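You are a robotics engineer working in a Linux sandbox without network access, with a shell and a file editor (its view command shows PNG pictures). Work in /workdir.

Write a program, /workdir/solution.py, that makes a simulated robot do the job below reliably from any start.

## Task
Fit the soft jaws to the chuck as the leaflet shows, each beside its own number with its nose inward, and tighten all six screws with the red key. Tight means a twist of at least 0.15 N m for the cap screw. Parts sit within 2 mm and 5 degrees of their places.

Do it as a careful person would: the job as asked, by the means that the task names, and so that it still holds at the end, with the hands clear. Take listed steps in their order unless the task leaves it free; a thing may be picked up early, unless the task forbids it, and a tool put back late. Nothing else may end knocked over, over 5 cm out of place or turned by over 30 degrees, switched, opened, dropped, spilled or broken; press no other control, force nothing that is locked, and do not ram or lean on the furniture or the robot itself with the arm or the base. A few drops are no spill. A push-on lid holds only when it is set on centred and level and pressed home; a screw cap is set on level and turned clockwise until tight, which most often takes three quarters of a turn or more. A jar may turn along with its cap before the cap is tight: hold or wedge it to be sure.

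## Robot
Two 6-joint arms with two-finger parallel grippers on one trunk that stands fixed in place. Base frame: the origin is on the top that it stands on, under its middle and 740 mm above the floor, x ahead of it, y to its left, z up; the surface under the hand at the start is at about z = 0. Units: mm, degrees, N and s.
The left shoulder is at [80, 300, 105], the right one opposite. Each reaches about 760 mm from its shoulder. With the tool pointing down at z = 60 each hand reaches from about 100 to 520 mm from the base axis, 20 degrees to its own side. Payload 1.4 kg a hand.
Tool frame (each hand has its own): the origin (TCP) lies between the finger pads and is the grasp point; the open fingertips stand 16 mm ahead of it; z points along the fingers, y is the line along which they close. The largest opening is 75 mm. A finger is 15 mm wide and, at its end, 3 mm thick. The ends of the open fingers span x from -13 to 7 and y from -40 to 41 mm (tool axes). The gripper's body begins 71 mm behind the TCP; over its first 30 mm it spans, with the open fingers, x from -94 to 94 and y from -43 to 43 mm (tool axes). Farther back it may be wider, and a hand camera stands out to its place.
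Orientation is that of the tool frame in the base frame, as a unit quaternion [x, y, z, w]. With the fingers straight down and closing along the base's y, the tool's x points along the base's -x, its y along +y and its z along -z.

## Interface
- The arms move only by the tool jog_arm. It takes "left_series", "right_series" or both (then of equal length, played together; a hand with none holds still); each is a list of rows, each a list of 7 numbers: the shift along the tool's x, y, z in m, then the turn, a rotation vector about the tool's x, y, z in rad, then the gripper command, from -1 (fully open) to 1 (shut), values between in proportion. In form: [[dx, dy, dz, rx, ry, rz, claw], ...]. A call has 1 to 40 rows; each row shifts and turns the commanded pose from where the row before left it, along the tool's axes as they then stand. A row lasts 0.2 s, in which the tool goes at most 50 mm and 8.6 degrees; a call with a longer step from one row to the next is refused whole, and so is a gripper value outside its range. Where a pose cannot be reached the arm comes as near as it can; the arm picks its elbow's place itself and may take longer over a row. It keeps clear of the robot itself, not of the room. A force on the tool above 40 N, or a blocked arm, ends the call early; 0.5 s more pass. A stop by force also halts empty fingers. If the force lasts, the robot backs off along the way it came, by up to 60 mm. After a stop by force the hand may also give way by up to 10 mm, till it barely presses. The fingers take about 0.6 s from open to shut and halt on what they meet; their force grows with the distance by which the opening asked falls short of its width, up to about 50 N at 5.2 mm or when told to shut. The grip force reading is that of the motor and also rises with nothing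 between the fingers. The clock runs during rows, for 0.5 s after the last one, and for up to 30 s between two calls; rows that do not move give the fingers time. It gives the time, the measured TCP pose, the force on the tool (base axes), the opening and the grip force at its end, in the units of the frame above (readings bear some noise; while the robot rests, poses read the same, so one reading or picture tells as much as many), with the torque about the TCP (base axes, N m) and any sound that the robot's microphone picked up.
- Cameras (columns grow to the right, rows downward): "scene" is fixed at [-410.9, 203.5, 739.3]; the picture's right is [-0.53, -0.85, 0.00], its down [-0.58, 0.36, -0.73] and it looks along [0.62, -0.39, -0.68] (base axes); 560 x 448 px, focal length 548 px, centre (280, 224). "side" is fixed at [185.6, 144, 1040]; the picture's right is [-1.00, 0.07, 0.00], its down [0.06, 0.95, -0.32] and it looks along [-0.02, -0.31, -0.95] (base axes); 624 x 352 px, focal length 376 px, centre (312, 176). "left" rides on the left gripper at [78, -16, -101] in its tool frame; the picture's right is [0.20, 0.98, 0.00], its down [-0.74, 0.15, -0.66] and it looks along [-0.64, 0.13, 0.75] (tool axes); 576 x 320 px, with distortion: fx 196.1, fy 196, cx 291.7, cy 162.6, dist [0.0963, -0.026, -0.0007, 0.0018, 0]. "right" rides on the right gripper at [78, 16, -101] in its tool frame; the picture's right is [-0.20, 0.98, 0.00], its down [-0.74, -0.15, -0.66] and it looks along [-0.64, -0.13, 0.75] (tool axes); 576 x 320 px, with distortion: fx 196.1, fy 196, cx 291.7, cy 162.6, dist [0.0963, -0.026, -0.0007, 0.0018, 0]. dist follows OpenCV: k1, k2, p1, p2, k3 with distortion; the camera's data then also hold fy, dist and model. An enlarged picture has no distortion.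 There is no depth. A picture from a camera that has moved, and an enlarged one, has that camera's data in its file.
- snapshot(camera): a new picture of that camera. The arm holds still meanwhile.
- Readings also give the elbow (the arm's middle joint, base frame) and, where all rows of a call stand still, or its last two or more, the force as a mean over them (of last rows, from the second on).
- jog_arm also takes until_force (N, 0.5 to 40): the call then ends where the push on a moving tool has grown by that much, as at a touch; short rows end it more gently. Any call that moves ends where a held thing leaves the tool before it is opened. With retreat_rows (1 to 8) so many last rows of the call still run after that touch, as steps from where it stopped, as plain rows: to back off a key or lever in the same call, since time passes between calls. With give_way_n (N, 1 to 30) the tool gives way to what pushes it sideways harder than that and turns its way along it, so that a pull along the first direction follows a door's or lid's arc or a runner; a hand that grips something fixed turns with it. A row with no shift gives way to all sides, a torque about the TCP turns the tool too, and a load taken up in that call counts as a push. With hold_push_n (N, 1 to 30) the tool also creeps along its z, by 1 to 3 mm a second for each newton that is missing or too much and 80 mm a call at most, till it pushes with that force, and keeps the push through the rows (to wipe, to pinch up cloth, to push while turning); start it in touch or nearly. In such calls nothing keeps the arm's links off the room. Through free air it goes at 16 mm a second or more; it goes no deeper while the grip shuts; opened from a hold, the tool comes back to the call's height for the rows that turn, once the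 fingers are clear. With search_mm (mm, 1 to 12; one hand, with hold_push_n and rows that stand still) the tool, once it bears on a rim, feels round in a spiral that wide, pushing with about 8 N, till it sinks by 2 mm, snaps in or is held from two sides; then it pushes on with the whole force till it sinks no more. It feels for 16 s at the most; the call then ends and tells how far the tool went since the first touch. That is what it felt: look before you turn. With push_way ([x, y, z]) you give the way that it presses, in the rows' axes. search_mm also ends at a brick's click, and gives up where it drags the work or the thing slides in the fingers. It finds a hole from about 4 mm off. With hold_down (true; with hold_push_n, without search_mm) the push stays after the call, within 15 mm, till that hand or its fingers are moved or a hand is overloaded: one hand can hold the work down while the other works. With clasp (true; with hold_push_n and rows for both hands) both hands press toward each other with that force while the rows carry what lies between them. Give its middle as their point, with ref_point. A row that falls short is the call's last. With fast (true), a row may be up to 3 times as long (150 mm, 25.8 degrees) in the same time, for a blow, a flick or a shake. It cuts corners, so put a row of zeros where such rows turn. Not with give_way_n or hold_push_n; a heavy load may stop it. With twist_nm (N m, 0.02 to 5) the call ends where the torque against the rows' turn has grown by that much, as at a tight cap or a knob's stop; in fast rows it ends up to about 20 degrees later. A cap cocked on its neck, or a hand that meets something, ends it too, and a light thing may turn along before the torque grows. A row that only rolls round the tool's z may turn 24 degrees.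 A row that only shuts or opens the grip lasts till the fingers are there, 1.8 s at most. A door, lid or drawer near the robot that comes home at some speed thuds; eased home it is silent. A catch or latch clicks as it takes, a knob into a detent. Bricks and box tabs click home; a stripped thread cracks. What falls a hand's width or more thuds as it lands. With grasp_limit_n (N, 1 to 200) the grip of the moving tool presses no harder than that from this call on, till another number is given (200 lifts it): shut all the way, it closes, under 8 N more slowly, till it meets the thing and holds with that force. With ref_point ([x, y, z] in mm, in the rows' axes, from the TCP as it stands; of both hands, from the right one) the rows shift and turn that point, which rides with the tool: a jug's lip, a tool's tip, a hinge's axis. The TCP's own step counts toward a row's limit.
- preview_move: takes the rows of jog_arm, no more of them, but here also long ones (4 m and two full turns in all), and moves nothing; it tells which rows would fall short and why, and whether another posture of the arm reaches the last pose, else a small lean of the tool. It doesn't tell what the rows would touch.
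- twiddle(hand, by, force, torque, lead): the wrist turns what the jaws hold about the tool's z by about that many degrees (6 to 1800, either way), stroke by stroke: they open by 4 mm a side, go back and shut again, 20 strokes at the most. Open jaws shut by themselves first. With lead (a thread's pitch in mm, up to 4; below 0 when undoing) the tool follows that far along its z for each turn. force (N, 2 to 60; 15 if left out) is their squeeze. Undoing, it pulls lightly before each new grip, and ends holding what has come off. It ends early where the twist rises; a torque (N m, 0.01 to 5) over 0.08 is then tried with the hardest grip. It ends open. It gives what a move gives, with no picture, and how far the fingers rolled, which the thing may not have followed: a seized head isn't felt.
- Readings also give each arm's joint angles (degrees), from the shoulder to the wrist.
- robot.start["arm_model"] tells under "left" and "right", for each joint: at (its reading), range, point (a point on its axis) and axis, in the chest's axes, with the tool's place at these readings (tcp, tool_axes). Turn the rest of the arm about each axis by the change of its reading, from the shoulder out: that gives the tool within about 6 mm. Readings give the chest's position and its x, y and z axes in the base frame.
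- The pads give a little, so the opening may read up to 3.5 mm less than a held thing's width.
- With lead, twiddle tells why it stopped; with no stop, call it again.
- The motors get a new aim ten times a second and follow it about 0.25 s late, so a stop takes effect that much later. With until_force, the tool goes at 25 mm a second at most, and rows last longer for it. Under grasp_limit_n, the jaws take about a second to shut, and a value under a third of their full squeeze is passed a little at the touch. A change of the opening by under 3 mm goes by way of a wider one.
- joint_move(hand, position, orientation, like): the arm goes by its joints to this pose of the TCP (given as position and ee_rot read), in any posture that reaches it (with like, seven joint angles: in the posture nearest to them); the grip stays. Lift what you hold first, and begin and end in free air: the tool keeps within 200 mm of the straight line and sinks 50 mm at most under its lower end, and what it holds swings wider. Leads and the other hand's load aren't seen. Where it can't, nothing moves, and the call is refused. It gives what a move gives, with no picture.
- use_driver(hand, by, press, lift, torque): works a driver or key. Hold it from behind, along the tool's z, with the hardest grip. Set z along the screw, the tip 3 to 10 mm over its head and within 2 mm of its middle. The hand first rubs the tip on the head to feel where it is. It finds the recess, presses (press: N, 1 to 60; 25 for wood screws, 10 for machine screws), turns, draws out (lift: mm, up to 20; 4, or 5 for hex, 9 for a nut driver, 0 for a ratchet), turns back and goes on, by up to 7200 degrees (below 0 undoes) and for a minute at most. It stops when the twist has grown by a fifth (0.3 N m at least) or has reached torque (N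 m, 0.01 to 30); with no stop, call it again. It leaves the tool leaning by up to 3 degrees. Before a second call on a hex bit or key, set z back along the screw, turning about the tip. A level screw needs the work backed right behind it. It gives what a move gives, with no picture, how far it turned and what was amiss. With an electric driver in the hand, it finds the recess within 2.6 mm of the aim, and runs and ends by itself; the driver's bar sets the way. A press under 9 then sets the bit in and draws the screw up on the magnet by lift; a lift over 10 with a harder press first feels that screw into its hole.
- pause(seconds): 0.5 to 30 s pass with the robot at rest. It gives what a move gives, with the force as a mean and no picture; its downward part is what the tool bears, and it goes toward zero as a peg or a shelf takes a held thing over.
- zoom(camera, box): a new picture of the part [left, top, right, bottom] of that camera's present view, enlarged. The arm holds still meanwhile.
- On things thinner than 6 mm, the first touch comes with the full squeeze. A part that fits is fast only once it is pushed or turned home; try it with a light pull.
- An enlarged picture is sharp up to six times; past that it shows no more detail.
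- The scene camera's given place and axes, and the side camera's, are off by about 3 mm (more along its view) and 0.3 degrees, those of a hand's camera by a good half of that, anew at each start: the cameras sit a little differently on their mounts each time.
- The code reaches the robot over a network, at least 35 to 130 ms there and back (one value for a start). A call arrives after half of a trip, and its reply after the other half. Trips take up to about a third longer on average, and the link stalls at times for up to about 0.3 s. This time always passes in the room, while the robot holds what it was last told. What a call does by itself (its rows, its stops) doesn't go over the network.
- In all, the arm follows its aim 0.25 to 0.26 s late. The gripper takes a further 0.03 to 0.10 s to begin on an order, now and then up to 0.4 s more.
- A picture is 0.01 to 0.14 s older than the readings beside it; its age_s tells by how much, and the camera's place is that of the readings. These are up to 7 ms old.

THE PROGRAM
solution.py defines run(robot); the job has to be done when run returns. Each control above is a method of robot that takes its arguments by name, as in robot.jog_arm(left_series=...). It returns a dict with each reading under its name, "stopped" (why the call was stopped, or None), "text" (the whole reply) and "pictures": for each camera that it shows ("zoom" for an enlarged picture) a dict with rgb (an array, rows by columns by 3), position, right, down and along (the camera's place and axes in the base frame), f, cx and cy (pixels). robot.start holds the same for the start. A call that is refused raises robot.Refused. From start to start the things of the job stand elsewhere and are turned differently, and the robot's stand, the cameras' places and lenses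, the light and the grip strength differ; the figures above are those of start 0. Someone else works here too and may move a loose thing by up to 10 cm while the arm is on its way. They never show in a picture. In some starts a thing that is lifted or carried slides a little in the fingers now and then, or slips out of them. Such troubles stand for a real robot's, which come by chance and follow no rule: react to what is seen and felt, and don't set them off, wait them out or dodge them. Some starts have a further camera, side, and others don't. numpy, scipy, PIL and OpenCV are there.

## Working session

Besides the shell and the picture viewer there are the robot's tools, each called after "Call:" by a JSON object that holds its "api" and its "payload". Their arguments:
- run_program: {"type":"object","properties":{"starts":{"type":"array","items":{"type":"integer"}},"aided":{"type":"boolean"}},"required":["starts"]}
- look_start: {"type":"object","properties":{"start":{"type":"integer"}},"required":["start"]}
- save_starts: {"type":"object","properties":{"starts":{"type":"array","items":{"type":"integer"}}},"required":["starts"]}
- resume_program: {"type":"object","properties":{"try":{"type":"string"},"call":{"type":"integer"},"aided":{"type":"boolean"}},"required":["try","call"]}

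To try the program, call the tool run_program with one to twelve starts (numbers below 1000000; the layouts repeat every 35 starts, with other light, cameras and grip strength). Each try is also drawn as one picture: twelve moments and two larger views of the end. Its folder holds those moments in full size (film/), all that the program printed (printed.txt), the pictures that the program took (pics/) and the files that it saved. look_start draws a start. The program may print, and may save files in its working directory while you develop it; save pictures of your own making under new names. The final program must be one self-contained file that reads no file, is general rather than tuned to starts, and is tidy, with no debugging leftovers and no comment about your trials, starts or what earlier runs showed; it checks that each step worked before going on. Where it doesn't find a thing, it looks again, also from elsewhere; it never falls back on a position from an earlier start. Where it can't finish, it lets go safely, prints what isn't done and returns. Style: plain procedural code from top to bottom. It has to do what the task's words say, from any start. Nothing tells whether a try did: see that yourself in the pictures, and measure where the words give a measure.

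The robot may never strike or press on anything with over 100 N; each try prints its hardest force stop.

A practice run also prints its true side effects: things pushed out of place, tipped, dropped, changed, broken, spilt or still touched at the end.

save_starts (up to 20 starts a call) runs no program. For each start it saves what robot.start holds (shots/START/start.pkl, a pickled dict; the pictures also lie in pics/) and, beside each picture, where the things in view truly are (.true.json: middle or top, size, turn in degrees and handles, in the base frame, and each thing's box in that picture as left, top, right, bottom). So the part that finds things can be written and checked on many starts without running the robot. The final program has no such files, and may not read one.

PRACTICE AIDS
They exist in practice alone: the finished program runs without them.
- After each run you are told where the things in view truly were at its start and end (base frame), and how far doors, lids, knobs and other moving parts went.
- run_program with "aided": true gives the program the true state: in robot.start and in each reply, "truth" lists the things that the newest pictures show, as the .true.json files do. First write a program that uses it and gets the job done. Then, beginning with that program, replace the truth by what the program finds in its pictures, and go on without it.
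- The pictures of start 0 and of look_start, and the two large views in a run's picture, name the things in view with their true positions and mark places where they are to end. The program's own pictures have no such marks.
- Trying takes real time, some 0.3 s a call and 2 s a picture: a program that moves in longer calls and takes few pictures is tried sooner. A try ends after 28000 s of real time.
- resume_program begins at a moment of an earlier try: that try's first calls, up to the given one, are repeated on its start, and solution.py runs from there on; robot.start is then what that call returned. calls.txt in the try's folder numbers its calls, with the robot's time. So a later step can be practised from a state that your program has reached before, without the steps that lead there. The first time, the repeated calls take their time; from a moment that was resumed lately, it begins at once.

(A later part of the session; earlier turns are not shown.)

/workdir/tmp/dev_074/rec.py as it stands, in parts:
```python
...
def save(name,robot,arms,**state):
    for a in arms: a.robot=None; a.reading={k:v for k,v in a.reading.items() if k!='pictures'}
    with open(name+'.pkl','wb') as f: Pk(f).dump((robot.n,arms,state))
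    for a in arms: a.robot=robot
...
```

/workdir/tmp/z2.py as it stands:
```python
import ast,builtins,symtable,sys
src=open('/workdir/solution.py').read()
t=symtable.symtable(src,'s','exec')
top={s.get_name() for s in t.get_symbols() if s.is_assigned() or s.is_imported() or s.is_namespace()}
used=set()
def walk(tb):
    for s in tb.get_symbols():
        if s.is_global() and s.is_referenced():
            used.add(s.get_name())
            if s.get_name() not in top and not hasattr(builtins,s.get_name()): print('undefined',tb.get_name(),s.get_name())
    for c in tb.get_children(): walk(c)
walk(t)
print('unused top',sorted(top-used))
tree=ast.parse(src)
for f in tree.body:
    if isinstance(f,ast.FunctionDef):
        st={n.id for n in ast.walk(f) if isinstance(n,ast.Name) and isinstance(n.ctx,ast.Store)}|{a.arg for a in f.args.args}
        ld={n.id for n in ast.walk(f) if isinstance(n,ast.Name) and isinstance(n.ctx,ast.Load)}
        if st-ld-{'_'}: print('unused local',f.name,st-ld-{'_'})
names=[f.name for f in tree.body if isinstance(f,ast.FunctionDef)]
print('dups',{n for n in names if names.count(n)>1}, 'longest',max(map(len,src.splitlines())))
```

View /workdir/runs/074_start178/film.png

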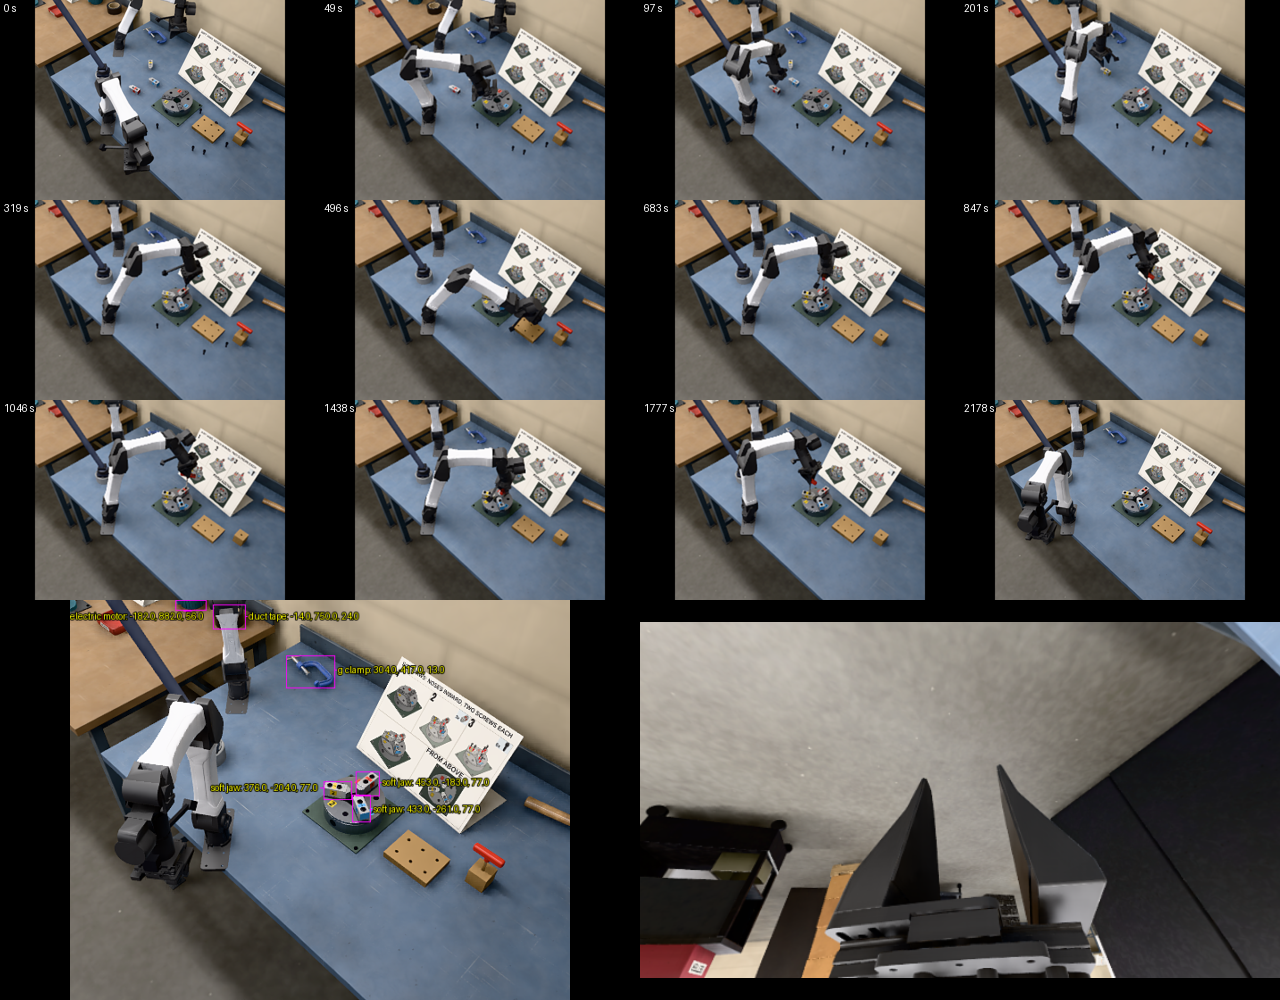

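```bash
cd /workdir/runs; python - <<'E'
from PIL import Image, ImageDraw
import glob
S=[175,176,178,180,183,185,187,189,193,194,204,208]
W=Image.new('RGB',(2000,1200))
for i,s in enumerate(S):
    im=Image.open(sorted(glob.glob('074_start%d/film/*.png'%s))[-1]).convert('RGB').crop((70,0,570,400))
    ImageDraw.Draw(im).text((5,5),str(s),fill=(255,255,0)); W.paste(im,(500*(i%4),400*(i//4)))
W.save('../tmp/a.jpg',quality=92)
for s in (176,178,187,193):
    P=sorted(glob.glob('074_start%d/pics/*.png'%s)); print(s,len(P),[p.split('/')[-1] for p in P[-8:]])
E
```

```text
176 352 ['972_zoom.png', '977_zoom.png', '978_zoom.png', '984_zoom.png', '985_zoom.png', '992_zoom.png', '993_zoom.png', '999_zoom.png']
178 375 ['972_zoom.png', '973_zoom.png', '979_zoom.png', '980_zoom.png', '986_zoom.png', '987_zoom.png', '993_zoom.png', '994_zoom.png']
187 352 ['975_zoom.png', '976_zoom.png', '982_zoom.png', '983_zoom.png', '989_zoom.png', '990_zoom.png', '996_zoom.png', '997_zoom.png']
193 356 ['962_zoom.png', '974_zoom.png', '975_zoom.png', '984_zoom.png', '985_zoom.png', '991_zoom.png', '992_zoom.png', '999_zoom.png']
```

View /workdir/tmp/a.jpg

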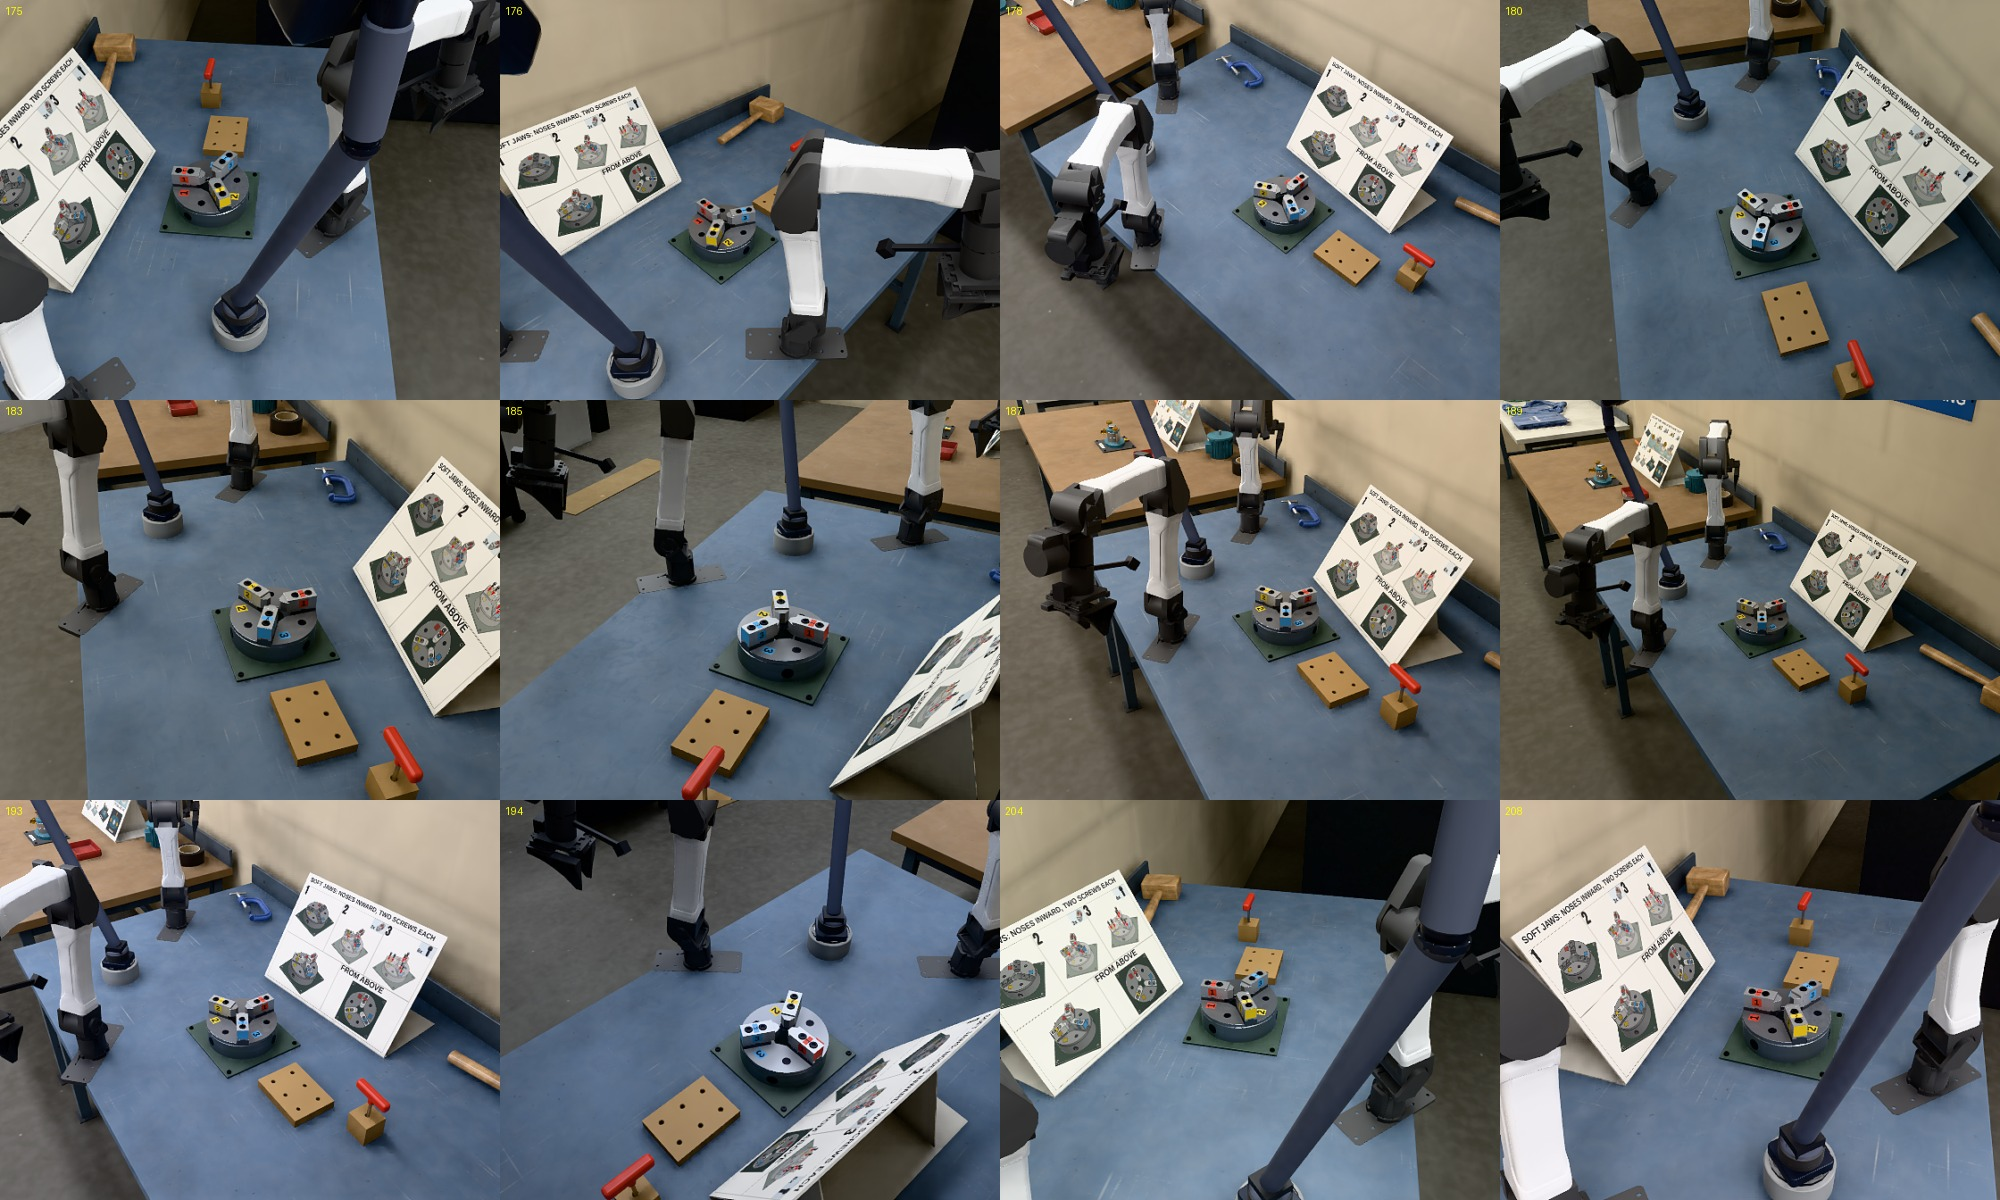

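```bash
cd /workdir/runs; python - <<'E'
from PIL import Image, ImageDraw
import glob,os
W=Image.new('RGB',(2000,4*2*223))
for j,s in enumerate((176,178,187,193)):
    P=sorted(glob.glob('074_start%d/pics/*zoom.png'%s),key=lambda p:int(os.path.basename(p).split('_')[0]))[-(9 if s!=187 else 17):]
    if s==187: P=P[:8]+P[-1:]
    last=Image.open(sorted(glob.glob('074_start%d/film/*.png'%s))[-1]).convert('RGB')
    cx,cy={176:(293,228),178:(352,200),187:(355,212),193:(310,218)}[s]
    ims=[(Image.open(p).convert('RGB').resize((400,223),Image.LANCZOS),os.path.basename(p)) for p in P]+[(last.crop((cx-63,cy-35,cx+63,cy+35)).resize((400,223),Image.LANCZOS),'end')]
    for i,(im,n) in enumerate(ims):
        ImageDraw.Draw(im).text((5,5),'%d %s'%(s,n),fill=(255,255,0)); W.paste(im,(400*(i%5),223*(2*j+i//5)))
W.save('../tmp/a.jpg',quality=92)
E
```

```text
(no output)
```

View /workdir/tmp/a.jpg

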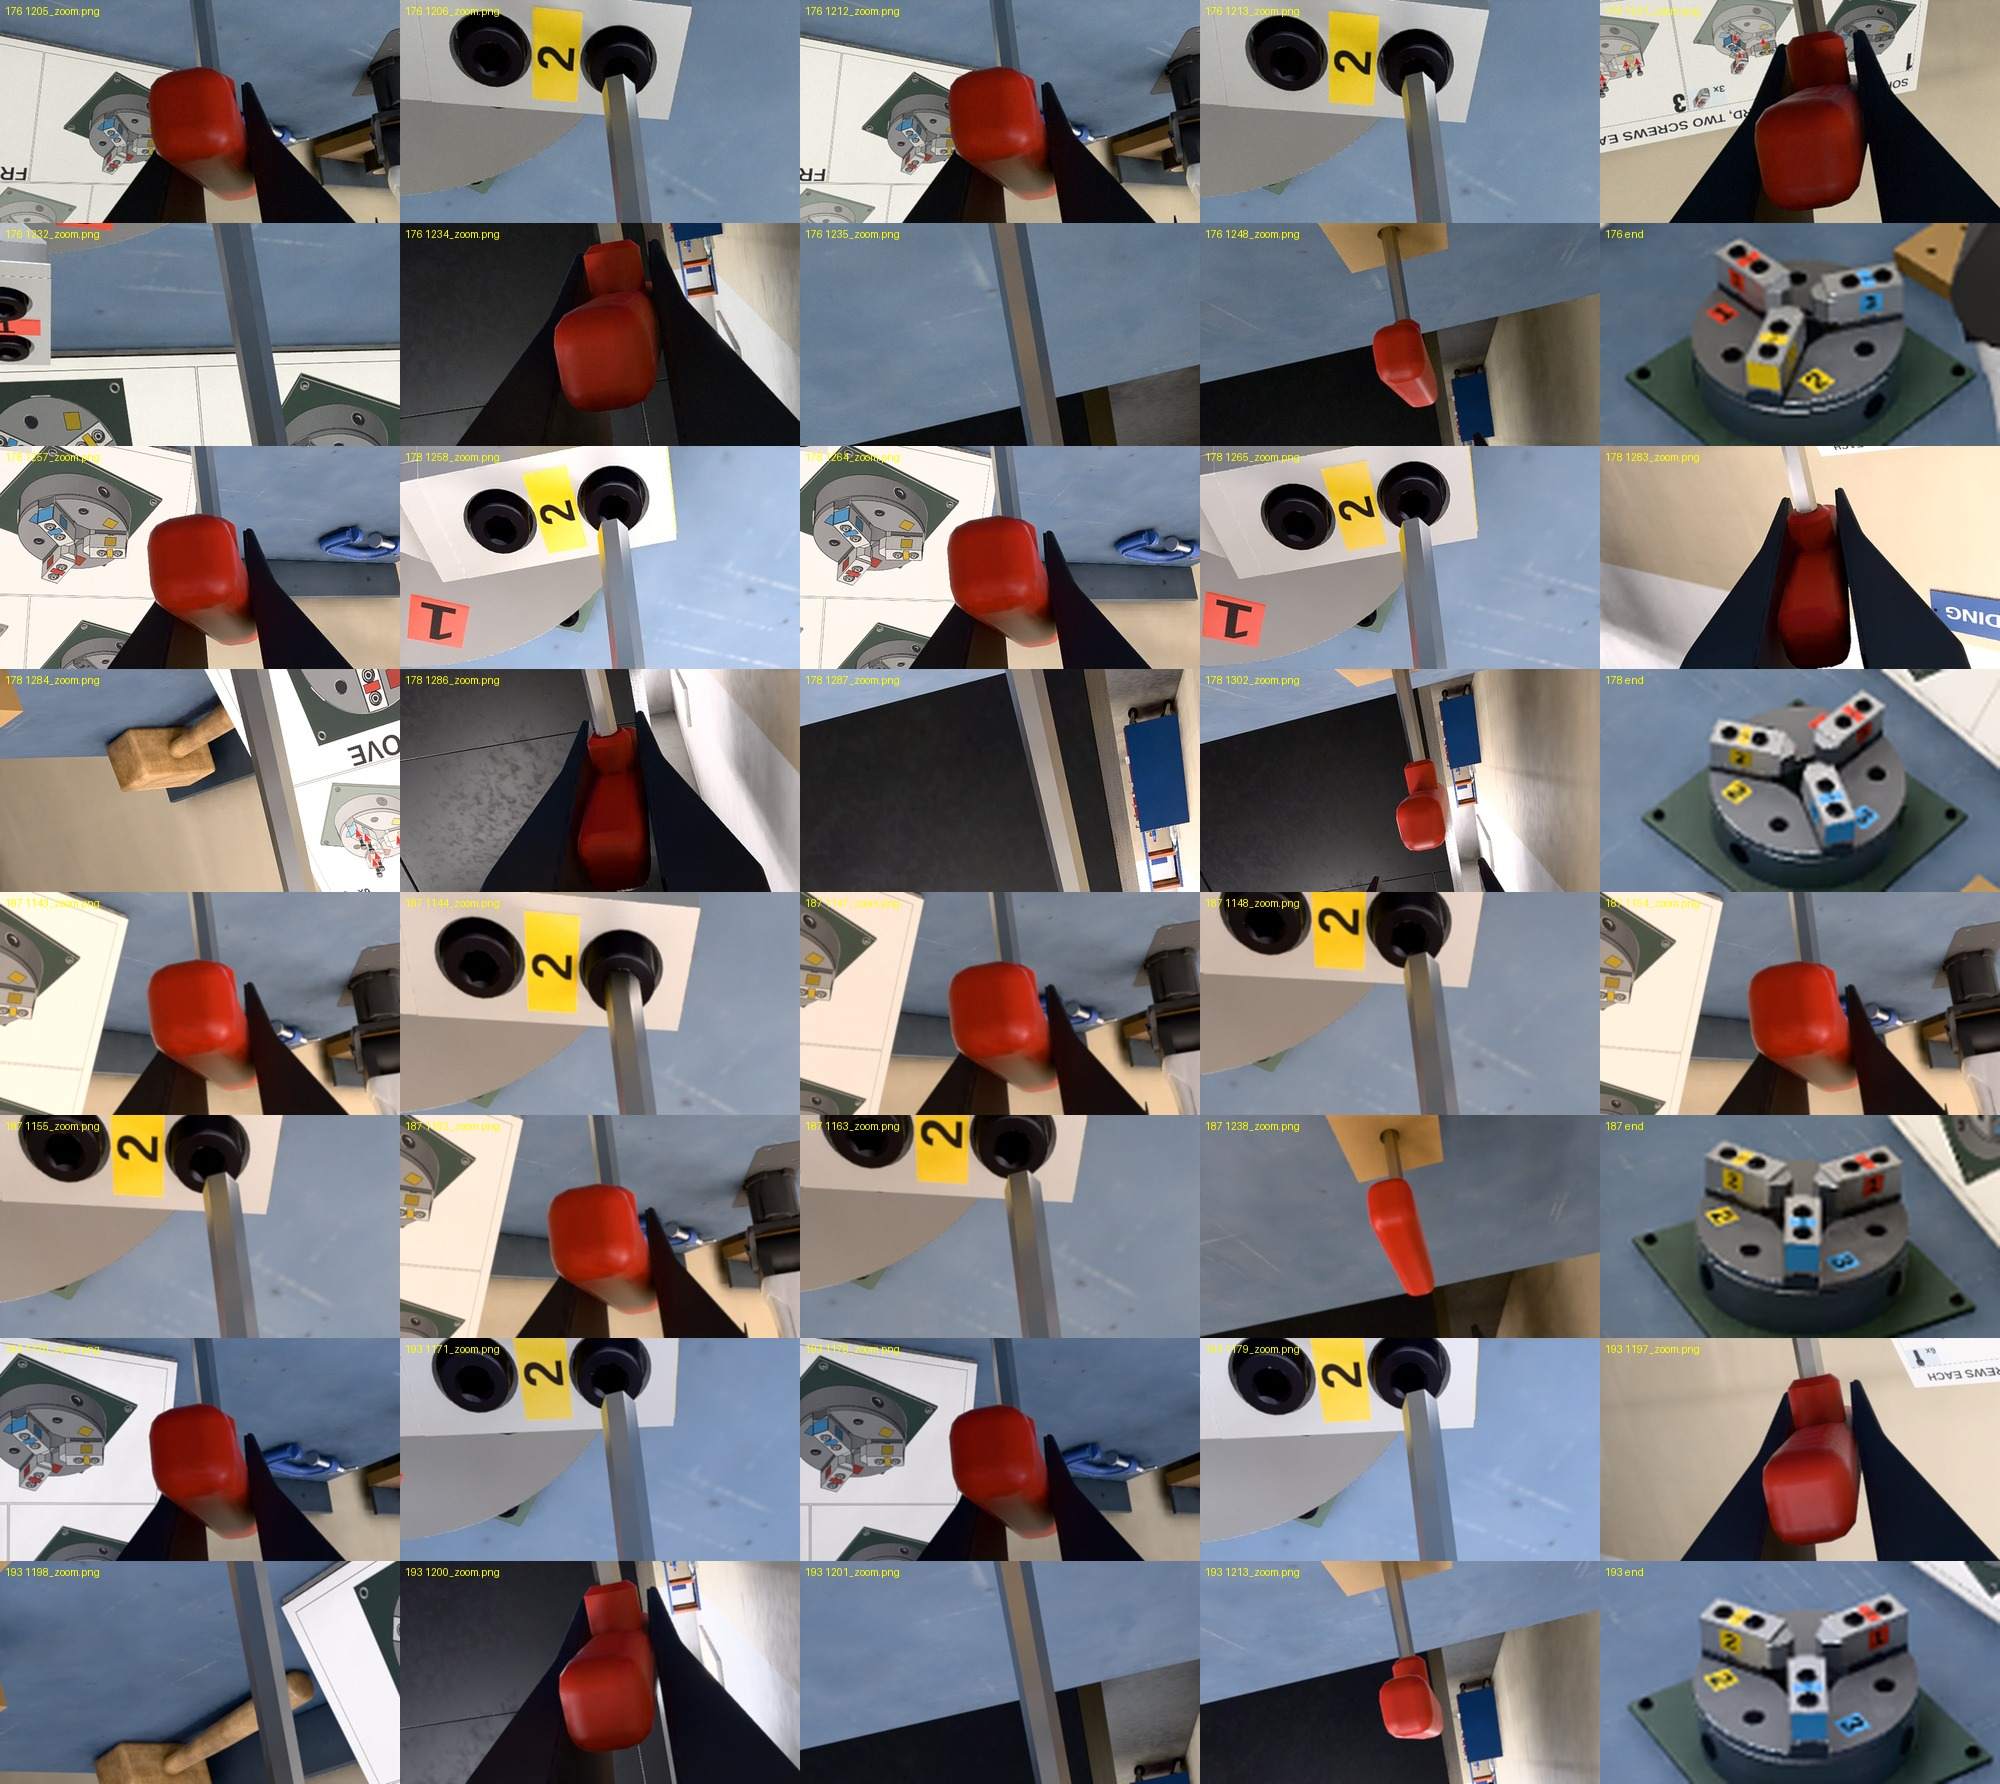

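```bash
cd /workdir; cmp solution.py runs/074_start175/solution.py && echo "same as tested"; python tmp/z2.py; grep -n "^import\|^from" solution.py; grep -nic "dbg\|debug\|truth\|pickle\|open(\|imwrite\|trial\|todo" solution.py; grep -n "#" solution.py | cut -c1-150; head -14 solution.py; grep -h "Trying" runs/074_*/printed.txt | sort | uniq -c
```

```text
same as tested
unused top ['run']
unused local tighten_a_screw {'job'}
dups set() longest 173
6:import cv2
7:import numpy as np
8:from functools import partial
9:from itertools import product
10:from types import SimpleNamespace as Bag
11:from scipy.optimize import least_squares
12:from scipy.spatial.transform import Rotation
0
14:# ---------------------------------------------------------------- geometry
98:# ---------------------------------------------------------------- the arm
288:# ---------------------------------------------------------------- fitting outlines to pictures
289:# An outline is an array with a row per edge point: place, tangent, outward direction, the colour
290:# weights by which the inside exceeds the outside (zeros: any contrast), and the normal of its face.
535:# ---------------------------------------------------------------- the things of the job
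536:# Each thing has an outline for the cameras and solids (frame, half sides, corner radius) for the planner.
716:# ---------------------------------------------------------------- calibration
717:# The joints read a few degrees off. Sightings of one fixed thing from many sides tell by how much.
746:# ---------------------------------------------------------------- keeping clear
883:# ---------------------------------------------------------------- moving
985:# ---------------------------------------------------------------- looking round
1439:# ---------------------------------------------------------------- holding things
1551:# ---------------------------------------------------------------- the key
1902:# ---------------------------------------------------------------- the jaws
2102:# ---------------------------------------------------------------- the screws
2333:# ---------------------------------------------------------------- the job
"""Fit the three soft jaws to the chuck, put in their six screws and tighten them with the red key.

Things are found by fitting their outlines to enlarged pictures of the hand cameras. The arm is first
calibrated on the chuck; the last millimetres of each fit are found by touch. Units: mm and degrees.
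"""
import cv2
import numpy as np
from functools import partial
from itertools import product
from types import SimpleNamespace as Bag
from scipy.optimize import least_squares
from scipy.spatial.transform import Rotation

# ---------------------------------------------------------------- geometry
      2 Trying again: the jaw isn't where it was seen
      2 Trying again: the jaw slipped from the fingers
      1 Trying again: the key can't be brought there
      1 Trying again: the key doesn't find its holder
      2 Trying again: the screw is out of reach
      1 Trying again: the screw isn't where it was seen
      1 Trying again: there is no place to put a screw down
```

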